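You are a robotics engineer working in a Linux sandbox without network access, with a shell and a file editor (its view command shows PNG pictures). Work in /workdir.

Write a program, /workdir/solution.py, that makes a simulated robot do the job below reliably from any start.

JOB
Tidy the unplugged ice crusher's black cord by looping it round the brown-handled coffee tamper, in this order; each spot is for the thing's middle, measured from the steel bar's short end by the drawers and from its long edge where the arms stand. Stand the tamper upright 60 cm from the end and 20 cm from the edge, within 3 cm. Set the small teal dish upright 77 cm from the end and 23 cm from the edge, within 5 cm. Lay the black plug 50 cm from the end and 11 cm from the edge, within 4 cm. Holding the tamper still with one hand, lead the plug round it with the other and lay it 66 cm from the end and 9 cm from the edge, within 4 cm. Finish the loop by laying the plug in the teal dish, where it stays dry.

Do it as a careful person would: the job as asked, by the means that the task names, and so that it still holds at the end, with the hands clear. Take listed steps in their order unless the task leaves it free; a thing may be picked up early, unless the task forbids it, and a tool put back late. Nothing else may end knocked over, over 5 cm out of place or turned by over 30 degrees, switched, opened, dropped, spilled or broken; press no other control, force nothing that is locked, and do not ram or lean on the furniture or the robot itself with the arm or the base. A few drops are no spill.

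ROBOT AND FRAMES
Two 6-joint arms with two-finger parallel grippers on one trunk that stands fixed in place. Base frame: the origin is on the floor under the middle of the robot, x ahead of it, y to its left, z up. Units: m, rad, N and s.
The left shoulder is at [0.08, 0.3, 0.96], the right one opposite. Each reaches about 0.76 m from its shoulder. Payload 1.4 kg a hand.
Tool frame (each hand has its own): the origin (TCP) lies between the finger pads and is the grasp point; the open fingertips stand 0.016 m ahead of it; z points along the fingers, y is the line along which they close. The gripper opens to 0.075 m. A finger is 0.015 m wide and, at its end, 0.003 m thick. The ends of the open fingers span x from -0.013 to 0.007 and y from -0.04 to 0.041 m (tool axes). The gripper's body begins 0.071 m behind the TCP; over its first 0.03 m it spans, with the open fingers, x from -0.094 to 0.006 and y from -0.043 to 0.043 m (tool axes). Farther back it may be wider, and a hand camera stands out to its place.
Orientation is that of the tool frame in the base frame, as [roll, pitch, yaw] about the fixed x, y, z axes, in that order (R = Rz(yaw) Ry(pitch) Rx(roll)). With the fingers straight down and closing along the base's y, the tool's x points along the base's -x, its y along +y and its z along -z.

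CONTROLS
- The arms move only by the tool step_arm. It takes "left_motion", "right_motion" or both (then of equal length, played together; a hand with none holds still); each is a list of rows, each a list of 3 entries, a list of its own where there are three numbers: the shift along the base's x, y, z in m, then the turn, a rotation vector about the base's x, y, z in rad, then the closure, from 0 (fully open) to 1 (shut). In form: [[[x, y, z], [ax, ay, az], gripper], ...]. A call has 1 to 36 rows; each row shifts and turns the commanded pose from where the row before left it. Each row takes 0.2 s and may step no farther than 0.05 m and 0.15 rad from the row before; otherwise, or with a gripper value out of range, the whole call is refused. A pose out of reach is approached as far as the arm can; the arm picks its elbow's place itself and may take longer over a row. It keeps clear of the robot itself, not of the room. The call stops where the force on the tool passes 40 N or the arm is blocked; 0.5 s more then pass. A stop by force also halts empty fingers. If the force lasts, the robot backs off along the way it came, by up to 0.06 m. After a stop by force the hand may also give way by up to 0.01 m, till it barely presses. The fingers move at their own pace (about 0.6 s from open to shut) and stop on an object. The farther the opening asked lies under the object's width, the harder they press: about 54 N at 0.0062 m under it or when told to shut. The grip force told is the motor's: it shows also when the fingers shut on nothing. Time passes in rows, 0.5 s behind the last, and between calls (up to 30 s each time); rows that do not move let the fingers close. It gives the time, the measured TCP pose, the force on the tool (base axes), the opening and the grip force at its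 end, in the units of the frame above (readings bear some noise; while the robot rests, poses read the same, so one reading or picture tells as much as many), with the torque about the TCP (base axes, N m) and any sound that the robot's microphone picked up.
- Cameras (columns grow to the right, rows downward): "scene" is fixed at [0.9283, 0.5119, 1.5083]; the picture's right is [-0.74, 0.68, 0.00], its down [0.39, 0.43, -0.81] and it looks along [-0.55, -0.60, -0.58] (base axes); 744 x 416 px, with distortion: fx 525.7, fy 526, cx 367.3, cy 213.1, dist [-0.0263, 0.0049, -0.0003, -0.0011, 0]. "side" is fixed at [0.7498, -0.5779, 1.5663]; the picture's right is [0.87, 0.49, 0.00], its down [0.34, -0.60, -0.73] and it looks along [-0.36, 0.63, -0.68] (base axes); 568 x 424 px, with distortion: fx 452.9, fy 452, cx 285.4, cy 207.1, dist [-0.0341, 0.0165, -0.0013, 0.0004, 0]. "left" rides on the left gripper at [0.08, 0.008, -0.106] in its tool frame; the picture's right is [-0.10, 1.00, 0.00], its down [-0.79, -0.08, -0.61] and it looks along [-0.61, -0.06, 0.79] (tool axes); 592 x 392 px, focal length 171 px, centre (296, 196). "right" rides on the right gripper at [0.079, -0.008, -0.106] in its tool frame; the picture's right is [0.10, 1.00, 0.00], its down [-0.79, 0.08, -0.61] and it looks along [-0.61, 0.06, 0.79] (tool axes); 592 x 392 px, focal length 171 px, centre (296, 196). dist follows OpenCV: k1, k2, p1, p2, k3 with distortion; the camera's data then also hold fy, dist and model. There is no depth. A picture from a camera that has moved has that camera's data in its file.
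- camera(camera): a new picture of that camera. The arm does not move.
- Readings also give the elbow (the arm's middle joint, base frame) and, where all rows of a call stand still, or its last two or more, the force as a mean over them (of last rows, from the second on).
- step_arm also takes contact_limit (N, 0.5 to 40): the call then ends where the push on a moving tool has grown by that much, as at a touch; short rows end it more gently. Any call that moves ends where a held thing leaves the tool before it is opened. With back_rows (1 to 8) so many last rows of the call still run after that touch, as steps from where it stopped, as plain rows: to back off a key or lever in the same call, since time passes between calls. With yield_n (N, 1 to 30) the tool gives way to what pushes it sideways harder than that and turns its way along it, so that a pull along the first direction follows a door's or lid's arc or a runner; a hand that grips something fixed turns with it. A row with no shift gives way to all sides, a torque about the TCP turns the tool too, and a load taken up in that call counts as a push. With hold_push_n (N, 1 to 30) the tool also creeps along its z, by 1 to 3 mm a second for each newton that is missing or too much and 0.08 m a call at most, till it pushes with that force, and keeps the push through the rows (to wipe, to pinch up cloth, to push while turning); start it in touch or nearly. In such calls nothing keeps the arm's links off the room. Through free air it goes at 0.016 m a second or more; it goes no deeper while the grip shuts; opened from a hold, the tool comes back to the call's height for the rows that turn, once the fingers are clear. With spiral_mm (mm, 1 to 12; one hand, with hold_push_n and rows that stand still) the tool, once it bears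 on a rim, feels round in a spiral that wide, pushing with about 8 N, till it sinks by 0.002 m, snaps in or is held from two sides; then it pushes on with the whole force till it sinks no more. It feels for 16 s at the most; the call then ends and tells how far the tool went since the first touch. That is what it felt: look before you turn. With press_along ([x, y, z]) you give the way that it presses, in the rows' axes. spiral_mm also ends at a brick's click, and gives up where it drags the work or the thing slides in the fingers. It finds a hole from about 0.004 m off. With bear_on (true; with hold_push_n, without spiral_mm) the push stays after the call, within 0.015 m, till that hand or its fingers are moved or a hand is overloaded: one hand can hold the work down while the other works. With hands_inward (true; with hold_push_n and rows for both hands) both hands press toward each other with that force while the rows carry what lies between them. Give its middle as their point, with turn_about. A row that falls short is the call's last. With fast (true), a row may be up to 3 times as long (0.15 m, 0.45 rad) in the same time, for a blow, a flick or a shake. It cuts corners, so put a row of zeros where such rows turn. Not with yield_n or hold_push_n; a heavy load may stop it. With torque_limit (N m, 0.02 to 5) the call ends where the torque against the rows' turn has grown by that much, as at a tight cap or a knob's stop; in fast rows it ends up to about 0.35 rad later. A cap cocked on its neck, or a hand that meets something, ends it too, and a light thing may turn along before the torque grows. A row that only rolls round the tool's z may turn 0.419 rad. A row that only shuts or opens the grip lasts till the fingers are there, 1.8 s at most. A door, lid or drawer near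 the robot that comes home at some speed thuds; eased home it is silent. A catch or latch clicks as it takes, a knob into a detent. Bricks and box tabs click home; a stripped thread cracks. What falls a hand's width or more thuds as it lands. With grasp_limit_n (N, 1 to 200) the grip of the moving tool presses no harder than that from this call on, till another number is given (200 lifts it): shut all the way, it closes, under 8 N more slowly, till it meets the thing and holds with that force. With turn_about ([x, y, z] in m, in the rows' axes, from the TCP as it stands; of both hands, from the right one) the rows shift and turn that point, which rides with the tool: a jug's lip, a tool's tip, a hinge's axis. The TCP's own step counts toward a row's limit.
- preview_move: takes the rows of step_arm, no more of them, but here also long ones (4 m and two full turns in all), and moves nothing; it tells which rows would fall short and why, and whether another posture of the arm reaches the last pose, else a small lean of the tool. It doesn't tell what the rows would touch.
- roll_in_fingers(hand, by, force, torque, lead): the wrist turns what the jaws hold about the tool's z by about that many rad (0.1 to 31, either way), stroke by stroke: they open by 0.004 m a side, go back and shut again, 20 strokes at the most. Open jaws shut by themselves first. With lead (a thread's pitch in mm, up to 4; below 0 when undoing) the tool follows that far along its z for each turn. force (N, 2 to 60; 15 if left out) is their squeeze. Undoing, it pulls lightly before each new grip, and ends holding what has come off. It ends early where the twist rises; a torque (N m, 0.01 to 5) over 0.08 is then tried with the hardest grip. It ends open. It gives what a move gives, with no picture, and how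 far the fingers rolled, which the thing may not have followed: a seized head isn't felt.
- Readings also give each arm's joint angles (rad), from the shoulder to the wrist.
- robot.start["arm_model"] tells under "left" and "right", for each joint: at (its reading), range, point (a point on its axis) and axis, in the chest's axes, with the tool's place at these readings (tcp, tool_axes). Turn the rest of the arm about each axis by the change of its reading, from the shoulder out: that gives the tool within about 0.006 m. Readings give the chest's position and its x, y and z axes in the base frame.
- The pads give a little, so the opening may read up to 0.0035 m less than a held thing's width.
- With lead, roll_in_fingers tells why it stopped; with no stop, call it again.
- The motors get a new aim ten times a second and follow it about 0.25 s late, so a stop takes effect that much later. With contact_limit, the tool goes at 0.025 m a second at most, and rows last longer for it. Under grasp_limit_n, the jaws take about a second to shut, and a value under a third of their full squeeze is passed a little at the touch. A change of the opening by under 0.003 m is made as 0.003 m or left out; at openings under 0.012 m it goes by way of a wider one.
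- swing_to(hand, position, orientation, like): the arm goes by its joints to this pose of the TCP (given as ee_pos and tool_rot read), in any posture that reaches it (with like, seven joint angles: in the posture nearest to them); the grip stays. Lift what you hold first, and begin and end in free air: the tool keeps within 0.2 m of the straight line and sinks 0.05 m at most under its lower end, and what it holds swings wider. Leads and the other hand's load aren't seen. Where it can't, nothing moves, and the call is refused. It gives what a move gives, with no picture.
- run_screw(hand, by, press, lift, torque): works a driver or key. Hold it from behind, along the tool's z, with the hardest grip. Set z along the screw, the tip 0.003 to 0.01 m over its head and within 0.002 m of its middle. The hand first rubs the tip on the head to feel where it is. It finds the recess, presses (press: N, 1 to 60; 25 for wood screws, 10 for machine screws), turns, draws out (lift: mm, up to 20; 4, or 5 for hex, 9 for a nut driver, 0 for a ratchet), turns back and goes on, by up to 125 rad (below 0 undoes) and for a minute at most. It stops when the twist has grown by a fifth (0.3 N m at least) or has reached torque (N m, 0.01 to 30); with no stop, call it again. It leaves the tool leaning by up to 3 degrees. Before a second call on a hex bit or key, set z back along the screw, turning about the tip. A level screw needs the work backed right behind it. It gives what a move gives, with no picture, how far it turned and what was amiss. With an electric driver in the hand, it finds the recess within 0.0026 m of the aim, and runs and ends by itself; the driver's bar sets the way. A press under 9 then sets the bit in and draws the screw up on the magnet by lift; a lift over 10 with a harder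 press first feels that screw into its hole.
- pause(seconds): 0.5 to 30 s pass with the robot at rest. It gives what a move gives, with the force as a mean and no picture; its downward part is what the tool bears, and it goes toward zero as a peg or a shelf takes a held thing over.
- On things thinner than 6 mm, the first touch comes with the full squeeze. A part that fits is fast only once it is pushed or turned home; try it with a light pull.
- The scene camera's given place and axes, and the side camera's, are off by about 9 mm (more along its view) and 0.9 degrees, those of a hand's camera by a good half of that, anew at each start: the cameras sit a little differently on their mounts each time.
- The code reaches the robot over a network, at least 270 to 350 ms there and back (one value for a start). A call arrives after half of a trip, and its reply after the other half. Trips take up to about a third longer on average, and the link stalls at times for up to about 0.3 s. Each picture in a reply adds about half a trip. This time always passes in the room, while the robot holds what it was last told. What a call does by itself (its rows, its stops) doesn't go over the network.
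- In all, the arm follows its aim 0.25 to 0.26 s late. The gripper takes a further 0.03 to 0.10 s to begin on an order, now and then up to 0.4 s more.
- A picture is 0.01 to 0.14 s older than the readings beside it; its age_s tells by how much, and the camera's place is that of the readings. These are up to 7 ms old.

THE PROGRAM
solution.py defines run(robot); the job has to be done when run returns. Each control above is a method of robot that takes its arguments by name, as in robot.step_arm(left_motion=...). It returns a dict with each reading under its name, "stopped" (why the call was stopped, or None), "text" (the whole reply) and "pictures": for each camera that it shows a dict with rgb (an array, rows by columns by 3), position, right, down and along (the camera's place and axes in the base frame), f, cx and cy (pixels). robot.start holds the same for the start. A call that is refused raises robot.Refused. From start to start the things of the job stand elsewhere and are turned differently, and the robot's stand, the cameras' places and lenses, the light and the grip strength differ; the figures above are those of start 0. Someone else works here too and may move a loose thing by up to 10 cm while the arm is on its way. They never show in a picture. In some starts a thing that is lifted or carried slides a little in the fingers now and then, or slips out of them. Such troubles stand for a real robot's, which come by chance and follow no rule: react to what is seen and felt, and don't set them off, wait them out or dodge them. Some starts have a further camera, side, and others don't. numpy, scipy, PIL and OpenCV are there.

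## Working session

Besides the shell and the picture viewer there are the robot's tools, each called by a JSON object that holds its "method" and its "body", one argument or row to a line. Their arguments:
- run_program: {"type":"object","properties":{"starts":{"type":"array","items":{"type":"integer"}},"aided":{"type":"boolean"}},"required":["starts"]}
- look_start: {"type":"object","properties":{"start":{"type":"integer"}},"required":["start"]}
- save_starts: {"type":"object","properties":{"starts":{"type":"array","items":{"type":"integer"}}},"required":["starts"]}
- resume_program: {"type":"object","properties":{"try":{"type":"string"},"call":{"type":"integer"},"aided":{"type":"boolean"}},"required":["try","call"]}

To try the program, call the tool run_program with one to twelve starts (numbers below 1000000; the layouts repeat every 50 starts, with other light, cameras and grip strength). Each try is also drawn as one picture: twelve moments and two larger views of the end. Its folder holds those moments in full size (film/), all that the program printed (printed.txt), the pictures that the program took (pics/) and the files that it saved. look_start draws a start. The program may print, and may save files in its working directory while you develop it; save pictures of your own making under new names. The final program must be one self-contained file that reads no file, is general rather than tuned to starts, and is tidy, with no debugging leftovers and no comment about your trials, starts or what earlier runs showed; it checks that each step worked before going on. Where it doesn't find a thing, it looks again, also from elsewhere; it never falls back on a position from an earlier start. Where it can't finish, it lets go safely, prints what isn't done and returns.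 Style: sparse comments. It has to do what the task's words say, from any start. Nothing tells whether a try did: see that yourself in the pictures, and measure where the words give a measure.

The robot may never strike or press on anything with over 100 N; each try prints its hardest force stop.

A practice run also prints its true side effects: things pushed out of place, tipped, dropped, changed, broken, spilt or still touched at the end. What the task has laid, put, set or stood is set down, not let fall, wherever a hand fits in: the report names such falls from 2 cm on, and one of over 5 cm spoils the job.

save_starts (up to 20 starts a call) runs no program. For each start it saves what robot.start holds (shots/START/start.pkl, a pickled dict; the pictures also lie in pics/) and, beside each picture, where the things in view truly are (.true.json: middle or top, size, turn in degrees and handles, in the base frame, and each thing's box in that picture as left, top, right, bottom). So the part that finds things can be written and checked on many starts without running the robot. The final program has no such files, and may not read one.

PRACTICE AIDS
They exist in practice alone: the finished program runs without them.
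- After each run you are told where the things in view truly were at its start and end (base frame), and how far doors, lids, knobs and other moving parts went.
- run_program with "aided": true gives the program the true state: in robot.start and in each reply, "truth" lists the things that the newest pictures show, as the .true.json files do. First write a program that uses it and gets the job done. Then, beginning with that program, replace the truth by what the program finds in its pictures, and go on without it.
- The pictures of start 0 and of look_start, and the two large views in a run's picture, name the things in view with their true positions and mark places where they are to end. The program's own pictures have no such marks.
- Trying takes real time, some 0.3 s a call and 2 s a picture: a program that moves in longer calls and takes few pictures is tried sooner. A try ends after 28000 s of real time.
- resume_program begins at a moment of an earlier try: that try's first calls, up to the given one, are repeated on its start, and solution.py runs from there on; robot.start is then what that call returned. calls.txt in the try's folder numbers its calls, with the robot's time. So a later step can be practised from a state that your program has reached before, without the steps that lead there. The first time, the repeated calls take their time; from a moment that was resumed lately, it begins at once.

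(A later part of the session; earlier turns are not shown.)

```bash
cd /workdir; cat src/d_plan.py
```

```text
# ---------------------------------------------------------------- planning

@dataclass
class Grasps:
    """Candidate tool poses at a thing."""
    p: np.ndarray
    R: np.ndarray
    cost: np.ndarray
    opening: float

    def __getitem__(self, index):
        return Grasps(self.p[index], self.R[index], self.cost[index], self.opening)


def aimed(closing, most_askew, tilts):
    """Tool axes that close about along a line, with how far each is askew of it."""
    azimuth, tilt = np.radians(grid(np.arange(-180, 180, 6), tilts)).T
    along = pointing(azimuth, tilt)[..., 2][(tilt > 0) | (azimuth == 0)]
    askew = np.abs(np.arcsin(np.clip(along @ closing, -1, 1)))
    along, askew = along[askew < most_askew], askew[askew < most_askew]
    y = unit(closing - along * (along @ closing)[:, None])
    R = np.stack([np.cross(y, along), y, along], -1)
    return np.concatenate([R, R * [-1, -1, 1]]), np.tile(askew, 2)


def tamper_grasps(tamper, height=0.068, rolls=(0,)):
    azimuth, tilt, roll = np.radians(grid(np.arange(-110, 111, 4), np.arange(14, 80, 4), rolls)).T
    R = pointing(azimuth, tilt) @ yawed(roll)
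    return Grasps(np.tile(tamper.at + height * UP, (len(R), 1)), R, (tilt - 0.8) ** 2 + 3 * roll ** 2, OPEN)


def dish_grasps(dish):
    found = []
    for out in heading(np.radians(np.arange(0, 360, 10))):
        down = unit(-0.017 * out - 0.037 * UP)
        R, askew = aimed(unit(0.037 * out - 0.017 * UP), 0.35, np.arange(15, 66, 3))
        lean = np.arccos(np.clip(R[..., 2] @ down, -1, 1))
        p = np.tile(dish.at + 0.0435 * out + 0.037 * UP + 0.006 * down, (len(R), 1))
        found.append([a[lean < 0.75] for a in (p, R, 12 * askew ** 2 + 2 * lean ** 2)])
    return Grasps(*map(np.concatenate, zip(*found)), 0.04)


def plug_grasps(plug):
    found = []
    for axis, penalty in ((0, 0.0), (2, 0.6), (1, 2.5)):
        closing = plug.axes[:, axis]
        if abs(closing[2]) < 0.6:
            R, askew = aimed(closing, 0.6, np.arange(0, 60, 4))
            p = plug.middle - 0.002 * R[..., 2]
            dip = 0.016 * -R[:, 2, 2] + 0.04 * np.abs(R[:, 2, 1]) + 0.01 * np.abs(R[:, 2, 0])
            p[:, 2] = np.maximum(p[:, 2], TOP + 0.004 + dip)
            found.append((p, R, penalty + 5 * askew ** 2 + 0.5 * (1 + R[:, 2, 2]) + 60 * (p[:, 2] - plug.middle[2])))
    return Grasps(*map(np.concatenate, zip(*found)), OPEN)


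def backed_off(p, R, distance=0.065):
    return p + distance * unit(0.5 * UP - R[..., 2]), R


def line(start, end, count):
    t = np.linspace(0, 1, count)[:, None]
    swing = Rotation.from_matrix(end[1] @ start[1].T).as_rotvec()
    return start[0] + t * (end[0] - start[0]), turn(t * swing) @ start[1]


def swings(R):
    return Rotation.from_matrix(R[1:] @ R[:-1].transpose(0, 2, 1)).as_rotvec()


class Planner:
    def __init__(self, world, arms):
        self.world, self.arms = world, arms

    def gaps(self, arm, p, R, width, touching=(), other=None):
        """Room between the arm and the bar's top, and between the arm and all else."""
        centres, radii = arm.balls(p, R, width)
        world = self.world
        off_edge = np.maximum(world.lip - 0.02 - centres[..., 0], 0)
        floor = np.hypot(off_edge, np.maximum(centres[..., 2] - TOP, 0)) - radii
        floor[..., TIPS:] -= 0.005
        rest = world.room(centres, radii, touching, 3 * TIPS)
        mate = self.arms[SIDES[arm.side == "left"]]
        near, size = mate.balls(*(other or mate.pose), mate.width)
        flat = centres.reshape(-1, 3)
        close = np.linalg.norm(flat - near.mean(0), axis=1) < 0.4
        between = np.full(len(flat), 0.1)
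        if close.any():
            between[close] = (np.linalg.norm(flat[close, None] - near, axis=-1) - size).min(1)
        between = between.reshape(centres.shape[:-1]) - radii
        return floor.min(-1), np.minimum(rest, between).min(-1)

    def strain(self, arm, p, R, width, touching=(), other=None):
        """A cost for standing at these poses; infinite where the arm can't."""
        reach = arm.joints(p, R)[1]
        cost = np.full(reach.shape, np.inf)
        ok = reach > 0
        if ok.any():
            floor, rest = self.gaps(arm, p[ok], R[ok], width, touching, other)
            tight = 3 * np.maximum(1 - rest / 0.03, 0) ** 2 + np.maximum(1 - reach[ok] / 0.015, 0) ** 2
            cost[ok] = np.where((floor > -0.001) & (rest > -0.003), tight, np.inf)
        return cost

    def feasible(self, arm, thing, grasps, keep=250):
        grasps = grasps[arm.joints(grasps.p, grasps.R)[1] > 0]
        grasps.cost = (grasps.cost + self.strain(arm, grasps.p, grasps.R, grasps.opening, (thing.name,))
                       + 0.3 * self.strain(arm, *backed_off(grasps.p, grasps.R), grasps.opening, (thing.name,))
                       + self.world.on_cord(thing, *arm.balls(grasps.p, grasps.R, grasps.opening)))
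        order = np.argsort(grasps.cost)
        order = order[np.isfinite(grasps.cost[order])]
        return grasps[order[::max(1, len(order) // (4 * keep))][:4 * keep]]

    def carry(self, arm, thing, grasp, goal, spin, lift, bow):
        """Tool poses from the grasp to the goal: up, across on a bow, down."""
        t = np.linspace(0, 1, 17)
        travel = goal - thing.at
        track = thing.at + np.outer(t, travel) + np.outer(bow * 4 * t * (1 - t), np.cross(UP, unit(travel * [1, 1, 0])))
        track[:, 2] = np.interp(t, [0, 0.3, 0.6, 1], TOP + np.array(lift)[[0, 0, 1, 1]])
        track = np.vstack([thing.at, track, goal])
        spun = yawed(spin * np.r_[0, t, 1])
        return track + apply(spun, grasp[0] - thing.at), spun @ grasp[1], track

    def transfer(self, arm, thing, grasps, goal, spin_cost, lift, bows=(0, 0.04, -0.04, 0.09, -0.09), into=()):
        """The cheapest grasp and carry that bring the thing to the goal, as (cost, path, spin), or None."""
        grasps = self.feasible(arm, thing, grasps)
        touching = (thing.name, *into)
        index, spin = grid(np.arange(len(grasps.p)), np.radians(np.arange(-200, 201, 8))).T
        index = index.astype(int)
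        p, R = goal + apply(yawed(spin), grasps.p[index] - thing.at), yawed(spin) @ grasps.R[index]
        cost = grasps.cost[index] + spin_cost(spin)
        cost[arm.joints(p, R)[1] <= 0] = np.inf
        for t in (0.25, 0.5, 0.75):
            part = yawed(t * spin)
            midway = thing.at + t * (goal - thing.at) + apply(part, grasps.p[index] - thing.at) + max(lift) * UP
            cost[arm.joints(midway, part @ grasps.R[index])[1] <= 0] = np.inf
        order = np.argsort(cost)[:min(np.isfinite(cost).sum(), 4000)]
        cost = (cost[order] + self.strain(arm, p[order], R[order], thing.release, touching)
                + 0.3 * self.strain(arm, *backed_off(p[order], R[order]), thing.release, touching))
        best = None
        for k in np.argsort(cost)[:60]:
            if not np.isfinite(cost[k]) or best and cost[k] > best[0]:
                break
            i, angle = index[order[k]], spin[order[k]]
            for rank, bow in enumerate(bows):
                *path, track = self.carry(arm, thing, (grasps.p[i], grasps.R[i]), goal, angle, lift, bow)
                total = (cost[k] + 0.1 * rank + self.strain(arm, *path, thing.held, touching).mean()
                         + self.world.sweep(thing, track, into))
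                smooth = np.abs(np.diff(arm.joints(*path)[0], axis=0)).max() < 0.6
                if smooth and np.isfinite(total) and (best is None or total < best[0]):
                    best = total, path, angle
        return best

    def lead(self, arm, thing, grasps, track, wishes, weights, mates=None, keep=80):
        """The cheapest grasp and turns that take the thing along a track, as (cost, path, spins), or None."""
        grasps = grasps[np.unique(np.linspace(0, len(grasps.p) - 1, keep).astype(int))] if len(grasps.p) else grasps
        spins = np.radians(np.arange(-300, 181, 10))
        spun = yawed(spins)
        offsets, R = apply(spun, (grasps.p - thing.at)[:, None]), spun @ grasps.R[:, None]
        total = np.where(spins == 0, grasps.cost[:, None], np.inf)
        moves, trace = np.arange(-3, 4), []
        for k, at in enumerate(track[1:], 1):
            options = np.stack([ndimage.shift(np.minimum(total, 1e6), (0, m), order=0, cval=1e6) + 0.01 * m * m
                                for m in moves])
            trace.append(moves[options.argmin(0)])
            total = options.min(0) + weights[k] * (spins - wishes[k]) ** 2
            live = total < min(1e5, total.min() + 25)
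            total[~live] = np.inf
            total[live] += 0.3 * self.strain(arm, at + offsets[live], R[live], thing.held, (thing.name,),
                                             mates and (mates[0][k], mates[1][k]))
        if not np.isfinite(total).any():
            return None
        i, j = np.unravel_index(total.argmin(), total.shape)
        index = [j]
        for moved in reversed(trace):
            index.insert(0, index[0] - moved[i, index[0]])
        return total.min(), (track + offsets[i, index], R[i, index]), spins[index]

    def route(self, arm, p, R):
        """A free path by the joints to this pose, by way of up to two other postures."""
        start, end = arm.joints(*arm.pose)[0], arm.joints(p, R)[0]
        ends = arm.pose_at(np.array([start, end]))
        floor, rest = (gap.min() for gap in self.gaps(arm, *ends, arm.width))
        rng = np.random.default_rng(0)
        t = np.linspace(0, 1, 10)[:-1, None, None]
        best = (np.inf, None)
        for spread, count in ((0, 1), (0.2, 120), (0.45, 200)):
            raised = np.array([0, -0.6, 0, 0, 0, 0]) * spread
            noise = spread * (rng.normal(size=(count, 6)) + 0.5 * rng.normal(size=(2, count, 6))) + raised
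            share = rng.uniform(0, 0.35, (count, 1))
            knots = [start, start + share * (end - start) + noise[0], end - share * (end - start) + noise[1], end]
            knots = [np.broadcast_to(np.clip(k, *arm.limits.T), (count, 6)) for k in knots]
            q = np.concatenate([a + t * (b - a) for a, b in zip(knots, knots[1:])] + [knots[-1][None]])
            path = arm.pose_at(q)
            below, around = self.gaps(arm, *path, arm.width)
            back, reach = arm.joints(*path)
            steps = np.linalg.norm(np.diff(path[0], axis=0), axis=-1)
            squeeze = np.maximum(1 - np.minimum(below, around) / 0.035, 0) ** 2
            cost = (steps * (1 + 12 * squeeze[1:])).sum(0) + 0.04 * np.linalg.norm(np.diff(q, axis=0), axis=-1).sum(0)
            ok = ((below.min(0) > min(floor - 0.002, 0.008)) & (around.min(0) > min(rest - 0.002, 0.012))
                  & (reach.min(0) > min(reach[0, 0], reach[-1, 0], 0) - 0.001) & (np.abs(back - q).max((0, 2)) < 0.05))
            cost[~ok] = np.inf
            k = cost.argmin()
            if cost[k] < best[0]:
                best = cost[k], (path[0][:, k], path[1][:, k])
            if best[1] is not None and (spread > 0 or squeeze.max() < 0.05):
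                return best[1]
        raise Trouble(f"the {arm.side} arm has no free way")


# ---------------------------------------------------------------- moving

class Blocked(Trouble):
    pass


class Rig:
    def __init__(self, robot):
        self.robot = robot
        chest = np.array(robot.start["chest position"])
        self.arms = {side: Arm(side, robot.start["arm_model"][side], chest) for side in SIDES}
        self.note(robot.start)

    def note(self, reply):
        for side, arm in self.arms.items():
            arm.read = (np.array(reply[f"{side}_ee_pos"]),
                        Rotation.from_euler("xyz", reply[f"{side}_tool_rot"]).as_matrix())
            arm.width = reply[f"{side}_gripper_width"]
        return reply

    def send(self, rows, **options):
        reply = self.note(self.robot.step_arm(**{f"{arm.side}_motion": rows[arm] for arm in rows}, **options))
        for arm in rows: LOG("step", arm.side, len(rows[arm]), reply)  #DEV
        return reply["stopped"]

    def together(self, paths, speed, **options):
        """Runs arms along true poses in step, at so many metres a row; tells why it stopped early, if it did."""
        knots, effort = {}, 1e-6
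        for arm, path in paths.items():
            p, R = arm.to_read(*path)
            p, R = np.vstack([arm.read[0], p]), np.concatenate([arm.read[1][None], R])
            knots[arm] = p, R, swings(R)
            effort = np.maximum(effort, np.maximum(np.linalg.norm(np.diff(p, axis=0), axis=1) / speed,
                                                   np.linalg.norm(swings(R), axis=1) / min(0.13, 6 * speed)))
        clock = np.r_[0, np.cumsum(effort)]
        at = np.interp(np.linspace(0, clock[-1], int(np.ceil(clock[-1])) + 1), clock, np.arange(len(clock)))
        k = np.minimum(at.astype(int), len(effort) - 1)
        t = (at - k)[:, None]
        rows, aims = {}, {}
        for arm, (p, R, swing) in knots.items():
            aims[arm] = p[k] + t * (p[k + 1] - p[k])
            rows[arm] = [[shift.tolist(), swung.tolist(), arm.closure]
                         for shift, swung in zip(np.diff(aims[arm], axis=0), swings(turn(t * swing[k]) @ R[k]))]
        for first in range(0, len(at) - 1, 36):
            stopped = self.send({arm: rows[arm][first:first + 36] for arm in rows}, **options)
            if stopped:
                return stopped
            if first + 37 < len(at) and any(np.linalg.norm(arm.read[0] - aims[arm][first + 36]) > 0.03 for arm in rows):
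                return "fell short"
        return None

    def follow(self, arm, path, speed, **options):
        return self.together({arm: path}, speed, **options)

    def straight(self, arm, p, R, speed=0.012, within=0.003, tries=3):
        for _ in range(tries):
            stopped = self.follow(arm, line(arm.pose, (p, R), 2), speed)
            if stopped or np.linalg.norm(arm.pose[0] - p) < within:
                return stopped
        return None

    def fingers(self, arm, opening, force=200):
        arm.closure = float(np.clip(1 - opening / OPEN, 0, 1))
        self.send({arm: [[[0, 0, 0], [0, 0, 0], arm.closure]] * 3}, grasp_limit_n=force)

    def picture(self, camera):
        reply = self.robot.camera(camera=camera)
        LOG("pic", camera, 0, reply)  #DEV
        return reply["pictures"][camera]
```

```bash
cd /workdir; cat dev/devlog.py dev/aided2.py dev/exp3.py
```

```text
import pickle, time
_LOG=[]; _TRUTH={}; _OUT=open('notes.txt','w'); _LAST=[None]
def LOG(kind,who,n,reply):
    for t in reply.get('truth') or []: _TRUTH[t['name']]=t
    if kind=='pic': _LOG.append((_TAG[0],reply,_LAST[0]))
    else:
        _LAST[0]={k:v for k,v in reply.items() if k not in('pictures','arm_model')}
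        if kind=='start': _LOG.append(('start',reply,_LAST[0]))
        extra=[l for l in reply['text'].split('\n') if not l.startswith(('left_','right_','clock','chest','left joints','right joints','pictures'))]
        if who: NOTE(' ',kind,who,n,'t',reply['clock'],reply[who+'_ee_pos'],'F',reply[who+'_force'],'w',reply[who+'_gripper_width'],reply[who+'_grip_force'],reply['stopped'] or '',*extra)
_TAG=['']
def NOTE(*a):
    print(*[np.round(x,3) if isinstance(x,(np.ndarray,float)) else x for x in a],file=_OUT,flush=True)
def TAG(t): _TAG[0]=t; NOTE('==',t)
def DUMP(): pickle.dump(_LOG,open('log.pkl','wb'))

NAMES={'tamper':'coffee tamper','dish':'olive dish','plug':'ice crusher plug','jigger':'copper jigger'}
class Job:
    def __init__(s,robot):
        LOG('start',None,0,robot.start)
        s.rig=Rig(robot); s.arms=s.rig.arms; s.left,s.right=s.arms['left'],s.arms['right']
        s.world=World(); s.plan=Planner(s.world,s.arms); s.theta=None; s.held={}
        s.update()
    def update(s):
        c=_TRUTH['steel bar top']['top'];w=s.world
        w.lip,w.end=c[0]-.36,c[1]-1.143; w.crusher=np.array([c[0]-.055,c[1]-.55,TOP])
        for n,t in NAMES.items():
            if n in s.held: continue
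            t=_TRUTH[t];th=Thing(n,np.r_[t['centre'][:2],TOP]);w.things[n]=th
            if n=='plug':
                y=np.radians(t['yaw']);th.axes=yawed(y);th.middle=np.array(t['centre'])+[0,0,.010 if t['tilt']<30 else 0]
                phi=y-np.pi/2
                s.theta=(np.radians(-30)+(phi+np.radians(30))%(2*np.pi)) if s.theta is None else s.theta+wrap(phi-s.theta)
    def look(s,*cams):
        for c in cams: s.rig.picture(c)
        s.update()
    def tell(s):
        o=s.world.spot((0,0));f=lambda n:((np.array(_TRUTH[NAMES[n]]['centre'])-o)*1000).round().astype(int)
        t=_TRUTH['ice crusher plug'];print(_TAG[0],'plug',f('plug'),'th',round(np.degrees(s.theta)),'tilt',t['tilt'],'tamper',f('tamper')[:2],'dish',f('dish')[:2])
    def go(s,arm,p,R):
        s.rig.follow(arm,s.plan.route(arm,p,R),.035)
    def home(s,arm):
        s.go(arm,*arm.outward(.27,10 if arm is s.left else -10,1.1,28))
    def take(s,arm,name,planner,force=200):
        for _ in range(4):
            th=s.world.things[name];t=time.time()
            plan,opening=planner(th)
            if plan is None: raise Trouble('no plan '+name)
            cost,(P,R),spin=plan
            NOTE('plan',name,arm.side,cost,'spin',np.degrees(spin),'tilt',np.degrees(np.arccos(-R[0,2,2])),'y',R[0,:,1],time.time()-t)
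            s.go(arm,*backed_off(P[0],R[0])); s.look(arm.side)
            if apart(s.world.things[name].at,th.at)>.006: NOTE('MOVED far');print('moved far',name);continue
            s.rig.fingers(arm,opening)
            s.rig.straight(arm,*backed_off(P[0],R[0],.03),tries=1); s.look(arm.side)
            if apart(s.world.things[name].at,th.at)>.006: NOTE('MOVED mid');print('moved mid',name);s.back(arm);continue
            s.rig.straight(arm,P[0],R[0]); s.look(arm.side)
            if apart(s.world.things[name].at,th.at)>.012: NOTE('MOVED near');print('moved near',name);s.back(arm);continue
            s.rig.fingers(arm,0,force); s.rig.picture(arm.side)
            if arm.width<.0005 and name!='dish': print('missed',name);s.release(arm,OPEN);s.look(arm.side);continue
            off=arm.pose[0]-P[0]
            return (P+off,R),spin
        raise Trouble('no grasp')
    def back(s,arm): s.rig.straight(arm,*backed_off(*arm.pose),tries=1)
    def release(s,arm,opening):
        s.rig.fingers(arm,opening); s.rig.picture(arm.side); s.back(arm); s.rig.fingers(arm,OPEN)
    def carry(s,arm,P,R):
        s.rig.straight(arm,P[1],R[1]);s.rig.follow(arm,(P[2:-1],R[2:-1]),.015);s.rig.straight(arm,P[-2],R[-1])
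        s.rig.picture('scene');s.rig.picture(arm.side)
    def down(s,arm,P,R):
        s.rig.straight(arm,P[-1]-.002*UP,R[-1],speed=.008,tries=2)
    def planner(s,arm,gr,goal,sc,lift,**kw):
        return lambda th:(s.plan.transfer(arm,th,gr(th),goal,sc,lift,**kw),gr(th).opening)
    def move(s,arm,name,gr,goal,sc,lift,**kw):
        (P,R),spin=s.take(arm,name,s.planner(arm,gr,goal,sc,lift,**kw))
        s.carry(arm,P,R);s.down(arm,P,R)
        s.release(arm,s.world.things[name].release)
        if name=='plug': s.theta+=spin
        s.look(arm.side,'scene');s.tell()
    def run(s):
        w=s.world;L,Rr=s.left,s.right
        for a in(L,Rr):
            s.rig.straight(a,a.pose[0]*[1,1,0]+[0,0,max(.97,a.pose[0][2])],a.pose[1],.03,tries=1); s.go(a,*a.outward(.3,-10 if a is L else 0,1.11,30))
        TAG('survey');s.look('left','right');s.tell()
        def face(t,k=1.): return lambda sp:k*(s.theta+sp-np.radians(t))**2
        TAG('aside');goal=w.spot((.05,.39))
        (P,R),spin=s.take(Rr,'plug',s.planner(Rr,plug_grasps,goal,face(-50,.5),(.012,.012)))
        s.carry(Rr,P,R);s.down(Rr,P,R);s.theta+=spin
        s.held['plug']=1;pl=w.things['plug'];pl.middle=pl.middle+goal-pl.at;pl.at=goal;s.tell()
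        TAG('tamper');s.move(L,'tamper',tamper_grasps,w.spot(TAMPER_SPOT),lambda sp:.1*sp**2,(.015,.015))
        TAG('dish');s.move(L,'dish',dish_grasps,w.spot(DISH_SPOT),lambda sp:.1*sp**2,(.015,.015))
        s.home(L)
        TAG('first');g=Grasps(P[-1:],R[-1:],np.zeros(1),.036)
        plan=s.plan.transfer(Rr,pl,g,w.spot(FIRST_SPOT),face(-20,.3),(.012,.012))
        if plan is None: raise Trouble('no first')
        _,(P,R),spin=plan;s.carry(Rr,P,R);s.down(Rr,P,R);s.release(Rr,.06);s.theta+=spin;s.held={}
        s.look('right','scene');s.tell();s.home(Rr);s.look('right','left')
        TAG('hold');goal=w.spot(SECOND_SPOT)+[-.013,-.01,0]
        def hold(th):
            g=tamper_grasps(th,.073,(-20,-10,0,10));g.p=g.p-.004*g.R[...,2];g.cost*=.1
            mate=(goal+.03*UP,pointing(np.radians(15),np.radians(42)))
            g=g[np.isfinite(s.plan.strain(L,g.p,g.R,OPEN,('tamper',)))]
            rw=Rr.width;Rr.width=.06
            gap=s.plan.gaps(L,g.p,g.R,.036,('tamper',),mate)[1];Rr.width=rw
            k=np.argmax(gap-.01*g.cost);NOTE('hold gap',gap[k],g.R[k,:,2])
            return (0,(g.p[k:k+1],g.R[k:k+1]),0),OPEN
        s.take(L,'tamper',hold,20)
        TAG('second');s.move(Rr,'plug',plug_grasps,goal,face(-40,.3),(.012,.012),bows=(-.025,-.01,-.04,0,.02))
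        s.home(Rr);s.release(L,OPEN);s.home(L);s.look('left','right')
        TAG('last');s.move(L,'plug',plug_grasps,w.things['dish'].at+DISH_FLOOR*UP,face(-80,.5),(.05,.05),into=('dish',))
        s.home(L);s.look('scene','left');s.tell()
def run(robot):
    try: Job(robot).run()
    except Trouble as e: print('TROUBLE',e)
    finally: DUMP()
def dense(rows,step=.025):
    rows=np.array(rows,float);out=[rows[0]];marks=[0]
    for a,b in zip(rows,rows[1:]):
        n=int(np.ceil(max(np.linalg.norm(b[:3]-a[:3])/step,abs(b[3]-a[3])/20,np.linalg.norm(b[5:7]-a[5:7])/step,1)))
        out+=[a+(b-a)*t for t in np.linspace(0,1,n+1)[1:]];marks.append(len(out)-1)
    return np.array(out),marks
class Exp(Job):
    def rec(s,tag):
        TAG(tag);s.look('scene');s.rig.picture('side' if s.side else 'left');s.tell()
    def run(s):
        w=s.world;L,A=s.left,s.right;s.side='side' in s.rig.robot.start['pictures']
        for a in(L,A):
            s.rig.straight(a,a.pose[0]*[1,1,0]+[0,0,max(.97,a.pose[0][2])],a.pose[1],.03,tries=1); s.go(a,*a.outward(.3,-10 if a is L else 0,1.11,30))
        s.look('left','right');o=w.spot((0,0))
        if s.theta>np.radians(100):
            s.move(A,'plug',plug_grasps,w.spot((.06,.42)),lambda sp:.5*(s.theta+sp+.3)**2,(.012,.012));s.rec('pre')
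        # x y z theta weight tamper
        way=[(-.07,.40,.02,15,.2,.13,.68),(-.065,.42,.02,0,.2,.13,.54),(-.02,.53,.015,-30,.3,.12,.48),(.02,.53,.015,-50,.3,.13,.50),
             (.08,.48,.012,-70,.3,.2,.6),(.19,.45,.012,-90,.3,.2,.6),(.11,.5,.012,-60,.3,.2,.6),(.11,.5,0,-60,.3,.2,.6)]
        D,marks=dense(way);T=o+np.c_[D[:,5:7],np.full(len(D),.004)]
        def tplan(th):
            pre=np.linspace(th.at+.006*UP,T[0],6);tr=np.vstack([th.at,pre,T[1:]]);z=np.zeros(len(tr));pl=w.things.pop('plug')
            g=s.plan.feasible(L,th,tamper_grasps(th));r=s.plan.lead(L,th,g,tr,z,z);w.things['plug']=pl
            return r and (r[0],r[1],r[2][-1]),OPEN
        (PL,RL),_=s.take(L,'tamper',tplan);s.held['tamper']=1;tam=w.things.pop('tamper');s.rig.straight(L,PL[1],RL[1]);ML=PL[6:],RL[6:]
        def pplan(th):
            pre,_=dense([(*(th.at-o),np.degrees(s.theta),0,0,0),(*(th.at-o+.02*UP),np.degrees(s.theta),0,0,0),way[0][:5]+(0,0)]);pre[:-1,4]=0
            E=np.vstack([pre[:1],pre[:-1],D]);s.n0=len(pre);m=[np.concatenate([np.repeat(x[:1],s.n0,0),y]) for x,y in zip((PL[1:],RL[1:]),ML)]
            g=s.plan.feasible(A,th,plug_grasps(th));r=s.plan.lead(A,th,g,o+E[:,:3],np.radians(E[:,3])-s.theta,E[:,4],m)
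            if r: s.ths=s.theta+r[2][s.n0:];print('thetas',np.degrees(s.ths[marks]).round())
            return r and (r[0],r[1],r[2][-1]),OPEN
        (P,R),_=s.take(A,'plug',pplan);n0=s.n0
        s.rig.follow(A,(P[1:n0+1],R[1:n0+1]),.012);s.rig.follow(L,(PL[1:7],RL[1:7]),.012);s.theta=s.ths[0];s.rec('out');P,R=P[n0:],R[n0:]
        for a,b in zip(marks,marks[1:]):
            k=slice(a+1,b+1);st=s.rig.together({A:(P[k],R[k]),L:(ML[0][k],ML[1][k])},.008);s.theta=s.ths[b]
            if st: print(st)
            s.rec(f'w{b}')
        s.release(A,.06);s.rec('free');s.rig.straight(L,L.pose[0]-.006*UP,L.pose[1],tries=1);s.release(L,OPEN);s.home(L);s.home(A);s.rec('end');s.look('left','right')
def run(robot):
    try: Exp(robot).run()
    except Trouble as e: print('TROUBLE',e)
    finally: DUMP()
```

```bash
cd /workdir; cat dev/r3.py dev/r9.py dev/r10.py; cat dev/rod.py; cat dev/common.py dev/seq.py
```

```text
import sys,time; sys.path.insert(0,'/workdir/dev')
from rod import *
from common import tile,save
from multiprocessing import Pool
d2r=np.radians
def th0(i):
    X=SH[i]['X'];d=np.diff(X,axis=0);a=np.unwrap(np.r_[np.pi,np.arctan2(d[:,1],d[:,0]),np.arctan2(-SH[i]['e'][1],-SH[i]['e'][0])]);return np.degrees(a[-1]-np.pi)
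def frame(th,roll=0,pitch=0): return rv(Z*d2r(th-90))@rv([d2r(pitch-6),0,0])@rv([0,d2r(roll),0])
class Run:
    def __init__(s,i,**k):
        s.r=Rod(i,**k);s.r.settle(30);s.i=i;s.ims=[];s.pose=np.r_[s.r.plug[0],th0(i),0,0];s.maxF=0
    def to(s,*pose,bow=0,tamper=None,slack=.003):
        pose=np.r_[pose,np.zeros(6-len(pose))];a=s.pose;n=int(max(np.linalg.norm((pose-a)[:3])/.004,np.abs(pose-a)[3:].max()/3,2));r=s.r
        t0=r.tamper
        if tamper is not None: n=max(n,int(np.linalg.norm(tamper-t0)/.002))
        side=np.cross(Z,unit((pose-a)[:3]*[1,1,0]))
        for t in np.linspace(0,1,n+1)[1:]:
            q=a+t*(pose-a);p=q[:3]+bow*4*t*(1-t)*side;R=frame(*q[3:]);v=p+.031*R[:,1]-r.A;L=SH[s.i]['L']-slack
            if tamper is not None: r.tamper=t0+t*(tamper-t0)
            p=p-unit(v)*max(np.linalg.norm(v)-L,0);p[2]=max(p[2],r.rest_height(R))
            r.grip=(p,R);r.step();s.maxF=max(s.maxF,np.linalg.norm(r.F.get('tamper',np.zeros(3))[:2]))
        s.pose=pose
    def polar(s,az,d,z,*a,**k): s.to(.325+d*np.cos(d2r(az)),.523+d*np.sin(d2r(az)),z,*a,**k)
    def up(s,h=.015): s.to(*(s.pose+[0,0,h,0,0,0]))
    def free(s):
        r=s.r;r.settle(10);r.grip=None;r.settle();p,R=r.plug;th=np.degrees(np.arctan2(R[1,1],R[0,1]));th=s.pose[3]+(th-s.pose[3]+180)%360-180
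        pitch=np.degrees(np.arcsin(np.clip(R[2,1],-1,1)))+6;B=frame(th,0,pitch).T@R;roll=np.degrees(np.arctan2(B[0,2],B[2,2]))
        s.jump=np.linalg.norm((p-s.pose[:3])[:2]);s.pose=np.r_[p,th,roll,pitch]
    def shot(s,t=''): s.ims.append(s.r.draw(f"{s.i} {t} th{s.pose[3]:.0f} h{s.r.X[:,2].max()*100:.0f}"))
def show(f,args,n=None):
    with Pool(2) as p: out=p.map(f,args)
    k=max(map(len,out));ims=[im for o in out for im in o+[o[0]*0]*(k-len(o))]
    save('/workdir/view/m.png',tile(ims,n or k))
from r3 import *
A=np.array;AN=A([.325,.523])
def ell(plug,th,az,L):
    e=A(plug)+.031*A([np.cos(d2r(th)),np.sin(d2r(th))])-AN;u=A([np.cos(d2r(az)),np.sin(d2r(az))])
    return AN+u*((L*L-e@e)/(2*(L-u@e)))
def job(i,P,draw=True,**k):
    s=Run(i,**k);r=s.r;res={};L=SH[i]['L'];sh=(lambda t='':s.shot(t)) if draw else (lambda t='':0)
    def lay(ws,z=.031):
        s.to(*s.pose[:2],ws[0][3] if len(ws[0])>3 else .045,*s.pose[3:])
        for w in ws: s.to(w[0],w[1],w[3] if len(w)>3 else .045,w[2])
        s.to(*s.pose[:2],z,s.pose[3]);s.free()
    err=lambda p:np.linalg.norm(s.pose[:2]-p)
    lay(P['h']);res['h']=s.pose.copy();sh(f"{s.pose[0]*100:.0f},{s.pose[1]*100:.0f}")
    s.up(.02);s.polar(P['az'],L+.031-P['slack']-.005,.05,-5);r.tamper=A([.16,.62]);r.held='post';s.to(*s.pose,tamper=A([.17,.555]))
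    for n,(x,y,th,az) in enumerate(P['iron']):
        q=ell((x,y),th,az,L-P['slack']-.018);q0=r.tamper;p0=s.pose.copy()
        s.to(x,y,.045,th,tamper=q)
    res['F0']=s.maxF;sh(f'F{s.maxF:.0f}');s.to(*s.pose,tamper=r.tamper*.6+.4*A([.2,.6]));r.tamper=None
    lay(P['e']);res['e']=s.pose.copy();res['clear']=np.linalg.norm(r.X[:,:2]-[.2,.6],axis=1).min();sh(f"{s.pose[0]*100:.0f},{s.pose[1]*100:.0f}")
    r.tamper=A([.2,.6]);r.held=False;r.slide={'tamper':3.};t0=r.tamper.copy();r.settle(20)
    lay(P['s3']);res['s3']=s.pose[:2]-(.11,.5);res['t3']=r.tamper-t0;sh(f"e{err((.11,.5))*100:.0f} t{np.linalg.norm(res['t3'])*100:.0f}")
    r.held=True;r.slide={}
    lay(P['s4']);res['s4']=s.pose[:2]-(.09,.66);res['F4']=np.linalg.norm(r.F.get('tamper',np.zeros(3))[:2]);sh(f"e{err((.09,.66))*100:.0f} F{res['F4']:.1f}")
    r.dish=A([.22,.78]);r.held=False;r.slide={'tamper':3.};t0=r.tamper.copy();lay(P['s5'],.04);res['t5']=r.tamper-t0;res['s5']=s.pose[:2]-r.dish
    res['F5']=[np.linalg.norm(r.F.get(n,np.zeros(3))[:2]) for n in('tamper','dish')];res['z5']=s.pose[2];res['top']=r.X[:,2].max();sh(f"e{err(r.dish)*100:.0f} t{np.linalg.norm(res['t5'])*100:.0f} F{res['F5'][1]:.1f}")
    return s.ims if draw else res
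P=dict(h=[(.03,.5,-20),(.04,.64,-40)],az=177,slack=.005,
  iron=[(-.07,.6,-25,200),(0,.65,-45,212),(.07,.66,-60,220),(.07,.66,-65,214),(.07,.66,-70,207),(.07,.66,-75,200),(.07,.66,-80,193),(.07,.66,-80,186)],
  e=[(.07,.585,-70)],s3=[(.11,.5,-60)],s4=[(.08,.58,-80),(.09,.66,-90)],s5=[(.15,.75,-70,.075),(.22,.78,-50,.075)])
def f(i): return job(i,P)
if __name__=='__main__':
    t=time.time();show(f,[0,1,3,5,8,10,13,16,17,31],6);print(time.time()-t)
from r9 import *
import copy
def ironed(i,plug,azs,ths,slack,**k):
    s=Run(i,**k);r=s.r;L=SH[i]['L'];s.up(.02);s.polar(177,L+.031-.008,.05,-5);r.tamper=A([.16,.62]);r.held='post';s.to(*s.pose,tamper=A([.17,.555]))
    p0=s.pose[:2].copy();a0=np.degrees(np.arctan2(p0[1]-.523,p0[0]-.325))%360;d0=np.linalg.norm(p0-AN);v=A(plug)-AN;a1=np.degrees(np.arctan2(v[1],v[0]))%360;d1=np.linalg.norm(v)
    for t in np.linspace(0,1,6)[1:]:
        a=d2r(a0+t*(a1-a0));p=AN+(d0+t*(d1-d0))*A([np.cos(a),np.sin(a)]);th=-5+t*(ths[0]+5);s.to(*p,.045,th,tamper=ell(p,th,a0+12+t*(azs[0]-a0-12),L-slack-.018*t))
    for a,b in zip(azs,azs[1:]):
        for t in np.linspace(0,1,int(abs(b-a)/4)+2)[1:]:
            th=ths[0]+t*(ths[1]-ths[0]);s.to(*plug,.045,th,tamper=ell(plug,th,a+t*(b-a),L-slack-.018))
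    s.shot(f'F{s.maxF:.0f}');s.to(*s.pose,tamper=r.tamper*.6+.4*A([.2,.6]));r.tamper=None;return s
def lay(s,ws,z=.031):
    s.to(*s.pose[:2],ws[0][3] if len(ws[0])>3 else .045,*s.pose[3:])
    for w in ws: s.to(w[0],w[1],w[3] if len(w)>3 else .045,w[2])
    s.to(*s.pose[:2],z,s.pose[3]);s.free();return s.pose[:2]
def rest(s,th=-60):
    r=s.r;lay(s,[(.07,.585,th)]);r.tamper=A([.2,.6]);r.held=False;r.slide={'tamper':3.}
    e3=lay(s,[(.12,.48,th)])-(.11,.5);s.shot(f"{(e3*100).round().astype(int)}");t0=r.tamper.copy();r.held=True;r.slide={}
    e4=lay(s,[(.08,.58,th-15),(.09,.67,th-25)])-(.09,.66);s.shot(f"{(e4*100).round().astype(int)}")
    r.dish=A([.22,.78]);r.held=False;r.slide={'tamper':3.};e5=lay(s,[(.15,.75,-70,.075),(.22,.78,-50,.075)],.04)-r.dish;t5=np.linalg.norm(r.tamper-t0);F=np.linalg.norm(r.F.get('dish',np.zeros(3))[:2])
    s.shot(f"e{np.linalg.norm(e5)*100:.0f} t{t5*100:.0f} F{F:.1f}");return np.r_[e3,e4,np.linalg.norm(e5),t5,F/100,s.maxF]
C=[((.07,.66),(220,186),(-60,-80)),((.07,.6),(228,195),(-55,-80)),((.07,.6),(195,235),(-70,-50)),((.1,.6),(235,200),(-60,-85)),((.1,.6),(195,240),(-75,-60)),((.07,.66),(186,228),(-75,-55)),((.12,.64),(190,236),(-75,-65)),((.1,.6),(235,200,240),(-65,-65))]
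def f(a):
    s=ironed(a[0],*C[a[1]],.005);return rest(s),s.ims
if __name__=='__main__':
    I=[0,1,5,8,10,13,16,17]
    with Pool(2) as p: out=p.map(f,[(i,c) for c in range(len(C)) for i in I])
    R=np.array([o[0] for o in out]).reshape(len(C),len(I),-1)[...,:7]*100
    for c in range(len(C)): print(C[c],'mean',R[c].mean(0).round(1),'sd',R[c].std(0).round(1))
    save('/workdir/view/m.png',tile([im for c in range(len(C)) for j in(0,1) for im in out[c*len(I)+j][1]],8))
import numpy as np, pickle, cv2
from scipy.spatial.transform import Rotation as Rot
SH=pickle.load(open('/workdir/dev/shapes.pkl','rb'))
Z=np.array([0,0,1.])
I3=np.eye(3);EPS=np.zeros((3,9));EPS[2,1]=EPS[0,5]=EPS[1,6]=-1;EPS[2,3]=EPS[0,7]=EPS[1,2]=1
def rv(v):
    v=np.asarray(v,float);a=np.sqrt((v*v).sum(-1))[...,None,None]+1e-12;S=(v@EPS).reshape(v.shape+(3,))/a;return I3+np.sin(a)*S+(1-np.cos(a))*(S@S)
def lg(R):
    F=R.reshape(R.shape[:-2]+(9,));v=F@EPS.T*.5;n=np.sqrt((v*v).sum(-1))+1e-12;return v*(np.arctan2(n,(F[...,0]+F[...,4]+F[...,8]-1)/2)/n)[...,None]
def skew(v): return (v@EPS).reshape(v.shape+(3,))
def unit(v): return v/np.maximum(np.sqrt((v*v).sum(-1))[...,None],1e-12)
PP=np.array([(a*.014,b*.016,c*.008) for a in(-1,1) for b in(-1,1) for c in(-1,1)]+[(a*.0095,-.003,-.029) for a in(-1,1)]+[(0,0,0)])
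PR=np.r_[np.full(8,.004),.002,.002,.001]
def polydist(q,P):
    a,b=P[:-1],P[1:];t=np.clip(((q[:,None]-a)*(b-a)).sum(-1)/((b-a)**2).sum(-1),0,1)
    v=q[:,None]-a-t[...,None]*(b-a);d=np.linalg.norm(v,axis=-1);k=d.argmin(1);i=np.arange(len(q))
    return d[i,k],unit(v[i,k])
TAMP=np.array([(.0235,-.01),(.0235,.010),(.009,.010),(.007,.038),(.014,.068),(.007,.084),(0,.084)])
HELD=np.array([(.0235,-.01),(.0235,.010),(.009,.010),(.007,.038),(.016,.06),(.03,.10),(.06,.2)])
POST=np.array([(.005,-.03),(.005,.03),(.007,.06),(.02,.10),(.05,.2)])
DISH=np.array([(0,.003),(.026,.003),(.042,.034)])
class Rod:
    # forces in plug weights
    def __init__(s,i,EI=.05,w=.4,mu=.55,ky=10.,gj=.8,kt=None,hard=.07,L=None):
        o=SH[i];X=o['X'];s.gj=gj;s.hard=hard;s.ty=(kt or ky)*o['L']/(len(X)-1);s.A=X[0];s.N=len(X)-1;e=o['e'];lat=unit(np.cross(e,Z));s.R0=np.c_[lat,e,np.cross(lat,e)]
        s.t=np.vstack([np.diff(X,axis=0),-.031*e]);s.D=np.tile(I3,(s.N+1,1,1));s.k=np.full(s.N+1,EI/(o['L']/s.N));s.mu=mu
        s.seg=np.r_[np.arange(s.N),np.arange(s.N),np.full(len(PP),s.N)]
        s.loc=np.vstack([s.t[:-1],s.t[:-1]/2,s.t[-1]+PP@s.R0.T]);s.r=np.r_[np.full(2*s.N,.0035),PR]
        s.w=np.r_[np.zeros(s.N),np.full(s.N,w/s.N),np.zeros(len(PP)-1),1.]
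        s.mask=(np.arange(s.N+1)[None]<s.seg[:,None]);s.grip=None;s.tamper=None;s.dish=None;s.held=False;s.pin=None
        s.ZZ=np.tile(Z,(len(s.r),1));s.visc=np.r_[np.full(2*s.N,.02),np.full(len(PP),.5)];s.slide={};s.kg=2500;s.P=s.points(s.D)[0];s.F={};s.Q=s.D.copy();s.qy=ky*o['L']/s.N
    def points(s,D):
        v=np.einsum('nij,nj->ni',D,s.t);X=np.vstack([s.A,s.A+np.cumsum(v,0)]);l=np.einsum('nij,nj->ni',D[s.seg],s.loc)
        return X[s.seg]+l,v,l
    @property
    def X(s): return np.vstack([s.A,s.P[:s.N]])
    @property
    def plug(s): return s.P[-1].copy(),s.D[-1]@s.R0
    def contacts(s,P):
        out=[('top',np.arange(len(P)),P[:,2]-s.r,s.ZZ)]
        i=np.nonzero(P[:,0]>.325)[0]
        if len(i):
            Pi=P[i];q=np.c_[Pi[:,0]-.329,.495-Pi[:,1],Pi[:,1]-.685];o=np.maximum(q*[-1,1,1],0)
            d=np.linalg.norm(o,axis=1);n=unit(np.c_[-o[:,0],o[:,2]-o[:,1],0*d]);ins=d==0;n[ins]=[-1,0,0];d[ins]=-q[ins,0]
            out.append(('box',i,d-s.r[i],n))
        for name,c,prof,r in(('tamper',s.tamper,POST if s.held=='post' else HELD if s.held else TAMP,.004),('dish',s.dish,DISH,.003)):
            if c is None: continue
            h=P[:,:2]-c;rr=np.linalg.norm(h,axis=1);i=np.nonzero(rr<np.where(P[:,2]>.07,.07,.035 if name=='tamper' else .052))[0]
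            if not len(i): continue
            d,n=polydist(np.c_[rr[i],P[i,2]],prof)
            if name=='tamper':
                ins=rr[i]<np.interp(P[i,2],prof[:,1]+1e-7*np.arange(len(prof)),prof[:,0],right=0);d=np.where(ins,-d,d);n=np.where(ins[:,None],-n,n)
            out.append((name,i,d-r-s.r[i],np.c_[unit(h[i])*n[:,:1],n[:,1]]))
        res=[]
        for name,i,d,n in out:
            k=d<0
            if k.any(): res.append((name,i[k],d[k],n[k]))
        return res
    def joint(s):
        Dp=np.concatenate([I3[None],s.D[:-1]]);q=lg(s.D@(Dp@s.Q).transpose(0,2,1));t=unit(np.einsum('nij,nj->ni',s.D,s.t))
        back=s.hard*np.einsum('nij,nj->ni',Dp,lg(s.Q)) if s.hard else 0
        e=q-back;tw=(e*t).sum(1,keepdims=True)*t;be=e-tw
        a=np.sqrt((tw**2).sum(1)/s.ty**2+(be**2).sum(1)/s.qy**2)[:,None];ex=e*np.maximum(1-1/np.maximum(a,1e-9),0)/(1+s.hard)
        Kj=s.k[:,None,None]*(I3+(s.gj-1)*t[:,:,None]*t[:,None])
        return np.einsum('nij,nj->ni',Kj,q-ex),ex,Kj
    def step(s,its=4,lim=.0025):
        X=s.X;t=np.full(s.N,.5)
        if s.tamper is not None:
            d=np.diff(X[:,:2],axis=0);u=((s.tamper-X[:-1,:2])*d).sum(1)/(d*d).sum(1);near=np.linalg.norm(X[:-1,:2]+d/2-s.tamper,axis=1)<.045;t[near]=np.clip(u,0,1)[near]
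        s.loc[s.N:2*s.N]=s.t[:-1]*t[:,None];s.P=s.points(s.D)[0]
        P0=s.P.copy();KC=1500.;n3=3*(s.N+1)
        for it in range(its):
            P,v,l=s.points(s.D)
            J=-skew(v)[None]*s.mask[:,:,None,None];J[np.arange(len(P)),s.seg]=-skew(l);J=J.transpose(0,2,1,3).reshape(len(P),3,n3)
            f=-s.w[:,None]*Z;K=np.zeros((len(P),3,3));s.F={}
            visc=s.visc;K+=visc[:,None,None]*I3;f=f-visc[:,None]*(P-P0)
            for name,i,d,n in s.contacts(P):
                kc=np.where(i<2*s.N,KC*(.5 if name=="top" else 10),KC);Nf=-kc*d;nn=n[:,:,None]*n[:,None];Tn=I3-nn;u=np.einsum('nij,nj->ni',Tn,P[i]-P0[i])
                kt=(0 if name=="tamper" else s.mu)*Nf/np.maximum(np.linalg.norm(u,axis=1),1e-5);g=Nf[:,None]*n-kt[:,None]*u
                f[i]+=g;K[i]+=kc[:,None,None]*nn+kt[:,None,None]*Tn;s.F[name]=-g.sum(0)
            if s.pin is not None: i,p=s.pin[:2];f[i]+=300*(p-P[i]);K[i]+=300*I3
            if s.grip is not None: f[-1]+=s.kg*(s.grip[0]-P[-1]);K[-1]+=s.kg*I3
            g=np.einsum('nij,ni->j',J,f);H=J.reshape(-1,n3).T@(K@J).reshape(-1,n3)
            m,_,Kj=s.joint();g+=(np.vstack([m[1:],np.zeros(3)])-m).ravel()
            B=np.zeros((s.N+1,3,s.N+1,3));ii=np.arange(s.N+1);B[ii,:,ii]=Kj+np.concatenate([Kj[1:],np.zeros((1,3,3))])+I3*s.k[0]*.004;B[ii[1:],:,ii[:-1]]=B[ii[:-1],:,ii[1:]]=-Kj[1:];H+=B.reshape(n3,n3)
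            if s.grip is not None: g[-3:]+=15*lg(s.grip[1]@(s.D[-1]@s.R0).T);H[-3:,-3:]+=15*I3
            if s.pin is not None: j=s.seg[s.pin[0]];g[3*j:3*j+3]+=2*lg(s.pin[2]@s.D[j].T);H[3*j:3*j+3,3*j:3*j+3]+=2*I3
            d=np.linalg.solve(H,g);mv=np.linalg.norm(J@d,axis=1).max();d*=min(1,lim/max(mv,1e-9))
            s.D=rv(d.reshape(-1,3))@s.D
        _,ex,_=s.joint();Dp=np.concatenate([I3[None],s.D[:-1]]);s.Q=Dp.transpose(0,2,1)@rv(ex)@Dp@s.Q
        for name,mu in s.slide.items():
            f=s.F.get(name)
            if f is not None:
                a=np.linalg.norm(f[:2]);ex=a-mu+.5*f[2]
                if ex>0: setattr(s,name,getattr(s,name)+f[:2]/a*min(.001,ex*.0005))
        s.P=s.points(s.D)[0];return np.linalg.norm(s.P-P0,axis=1).max()
    def settle(s,n=250):
        q=0
        for i in range(n):
            q=q+1 if s.step(3)<4e-5 else 0
            if q>4: break
    def energy(s):
        Dp=np.concatenate([I3[None],s.D[:-1]]);return (s.k*(lg(s.D@(Dp@s.Q).transpose(0,2,1))**2).sum(1)).sum()/2
    def move(s,p,turn=(0,0,0),bow=0,R=None,n=None):
        p0,R0=s.plug if s.grip is None else s.grip;p=np.array(p,float);turn=np.array(turn,float) if R is None else lg(R@R0.T)
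        n=n or int(max(np.linalg.norm(p-p0)/.003,np.linalg.norm(turn)/.04,2));side=np.cross(Z,unit((p-p0)*[1,1,0]));s.maxF=0
        for t in np.linspace(0,1,n+1)[1:]:
            s.grip=(p0+t*(p-p0)+bow*4*t*(1-t)*side,rv(turn*t)@R0);s.step()
            s.maxF=max(s.maxF,np.linalg.norm(s.F.get('tamper',np.zeros(3))[:2]))
    def rest_height(s,R): return (PR-(PP@R.T)[:,2]).max()
    def lay(s,xy,turn=(0,0,0),lift=.012,bow=0,floor=0,release=True):
        p,R=s.plug;R1=rv(turn)@R;h=s.rest_height(R1)+floor
        s.move(p+lift*Z);s.move(np.r_[xy,max(h+lift-floor,p[2]+lift)],turn,bow);f=s.maxF;s.move(np.r_[xy,h]);s.maxF=max(f,s.maxF);s.settle(20)
        if release: s.grip=None;s.settle()
    def tell(s):
        p,R=s.plug;return f"{(p*1000).round().astype(int)} th {np.degrees(np.arctan2(R[1,1],R[0,1])):.0f} up {R[2].round(1)} top {s.X[:,2].max():.3f} Ft {np.linalg.norm(s.F.get('tamper',np.zeros(3))[:2]):.2f}"
    def draw(s,txt='',res=.0025):
        im=np.full((150,220,3),235,np.uint8);f=lambda p:np.round(np.stack([(.85-p[...,1])/res,(.36-p[...,0])/res],-1)*16).astype(np.int32)
        cv2.rectangle(im,tuple(f(np.array([.325,.495]))//16),tuple(f(np.array([.4,.685]))//16),(150,150,150),-1);cv2.line(im,(0,138),(220,138),(0,0,0),1)
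        for c,r,col in((s.tamper,.0275,(150,80,0)),(s.dish,.045,(0,150,150)),((.095,.293),.023,(255,120,0))):
            if c is not None: cv2.circle(im,tuple(f(np.array(c))),int(r/res*16),col,1,16,4)
        X=s.X
        for a,b in zip(X,X[1:]): h=min(1,a[2]/.12);cv2.line(im,tuple(f(a)),tuple(f(b)),(int(255*h),0,int(500*h*(1-h))),2,16,4)
        p,R=s.plug;cv2.fillConvexPoly(im,cv2.convexHull(f(p+1.25*PP[:8]@R.T)),(0,0,0) if R[2,2]>.7 else (0,170,0) if R[2,2]<-.7 else (220,200,0),16,4)
        cv2.putText(im,txt,(2,148),0,.38,(0,0,200),1);return im
import pickle, json, glob, os, numpy as np, cv2
def load(i):
    d=f'/workdir/shots/{i}'
    s=pickle.load(open(d+'/start.pkl','rb'))
    T={}
    for f in glob.glob(d+'/pics/*.true.json'):
        for t in json.load(open(f))['things']: T[t['name']]=t
    return s,T
def proj(p,P):
    P=np.atleast_2d(P)-p['position']
    x=P@p['right'];y=P@p['down'];z=P@p['along']
    x=x/z;y=y/z
    if 'dist' in p:
        k1,k2,p1,p2,k3=p['dist'];r=x*x+y*y;g=1+k1*r+k2*r*r+k3*r**3
        x,y=x*g+2*p1*x*y+p2*(r+2*x*x),y*g+p1*(r+2*y*y)+2*p2*x*y
    return np.stack([p['cx']+p['f']*x,p['cy']+p.get('fy',p['f'])*y],1)
def tile(ims,n):
    h=max(i.shape[0] for i in ims);w=max(i.shape[1] for i in ims)
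    r=(len(ims)+n-1)//n
    o=np.zeros((r*h,n*w,3),np.uint8)
    for k,i in enumerate(ims):
        if i.ndim==2:i=np.dstack([i]*3)
        o[k//n*h:k//n*h+i.shape[0],k%n*w:k%n*w+i.shape[1]]=i
    return o
def save(n,im): cv2.imwrite(n,im[...,::-1])
def ortho(p,x0,x1,y0,y1,res,z=0.9):
    xs=np.arange(x1,x0,-res);ys=np.arange(y1,y0,-res)
    X,Y=np.meshgrid(xs,ys,indexing='ij')
    P=np.stack([X.ravel(),Y.ravel(),np.full(X.size,z)],1)
    u=proj(p,P).astype(np.float32)
    u[(P-p['position'])@p['along']<0.01]=-1
    return cv2.remap(p['rgb'],u[:,0].reshape(X.shape),u[:,1].reshape(X.shape),cv2.INTER_LINEAR)
def views(run,cams=('left','right')):
    out=[]
    for d in sorted(glob.glob(f'/workdir/runs/{run}*')):
        L=pickle.load(open(d+'/log.pkl','rb')); T={}
        for e in L:
            for t in e[1].get('truth') or []: T.setdefault(t['name'],t)
        for k,e in enumerate(L):
            r=e[1]
            T=dict(T)
            for t in r.get('truth') or []: T[t['name']]=t
            for c,p in r['pictures'].items():
                if c in cams: out.append(dict(run=os.path.basename(d),k=k,tag=e[0],cam=c,pic=p,T=T,last=e[2]))
    return out
PROF={'coffee tamper':[(0,.0275),(.010,.0275),(.012,.012),(.03,.010),(.065,.0165),(.075,.0165),(.088,.011)],
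 'olive dish':[(0,.028),(.037,.045)],'copper jigger':[(0,.019),(.032,.008),(.086,.023)]}
def draw(p,T,sc=1,im=None,EX=.36,EY=1.14):
    if im is None: im=cv2.resize(p['rgb'],None,fx=sc,fy=sc,interpolation=cv2.INTER_CUBIC)
    def line(P,col):
        ok=(P-p['position'])@p['along']>.02
        if ok.sum()<2: return
        u=(proj(p,P[ok])+.5)*sc-.5
        cv2.polylines(im,[np.round(np.clip(u,-5000,5000)*16).astype(np.int32)],False,col,1,cv2.LINE_AA,4)
    a=np.linspace(0,2*np.pi,40)
    for n,pr in PROF.items():
        if n in T:
            c=T[n]['centre']
            for z,r in (pr[0],pr[-1]): line(np.stack([c[0]+r*np.cos(a),c[1]+r*np.sin(a),0*a+z+.9],1),(0,255,0))
    c=np.array(T['steel bar top']['top']);t=np.linspace(0,1,50)[:,None]
    line(c+[-EX,-EY,0]+t*[0,2,0],(0,255,255));line(c+[-EX,-EY,0]+t*[2*EX,0,0],(0,255,255));line(c+[EX,-EY,0]+t*[0,2,0],(0,255,255))
    if 'ice crusher plug' in T:
        q=np.array(T['ice crusher plug']['centre']);line(q+(t-.5)*[0,0,.043],(255,0,255))
    return im
import sys; sys.path.insert(0,'/workdir/dev')
from common import *
ims=[]
cams=sys.argv[1].split(',');sel=None
for run in sys.argv[2:]:
  if ':' in run: run,sel=run.split(':');sel=[int(x) for x in sel.split(',')]
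  for k,v in enumerate(views(run,cams)):
    if sel and k not in sel: continue
    T=v['T'];c=np.array(T['steel bar top']['top'])+[-.375,-1.143,0]
    u=proj(v['pic'],c+[.14,.52,.04])[0];d=np.linalg.norm(v['pic']['position']-c-[.2,.62,0]);h=int(.25*v['pic']['f']/d)
    im=cv2.getRectSubPix(v['pic']['rgb'],(2*h,int(1.6*h)),tuple(u));im=cv2.resize(im,(300,240),interpolation=cv2.INTER_CUBIC)
    im=(255*(im/255.)**.75).astype(np.uint8)
    cv2.putText(im,f"{k} {v['tag'][:22]} {v['last']['clock']:.0f}",(5,16),0,.5,(255,255,0),1);ims.append(im)
save('/workdir/view/m.png',tile(ims,5))
```

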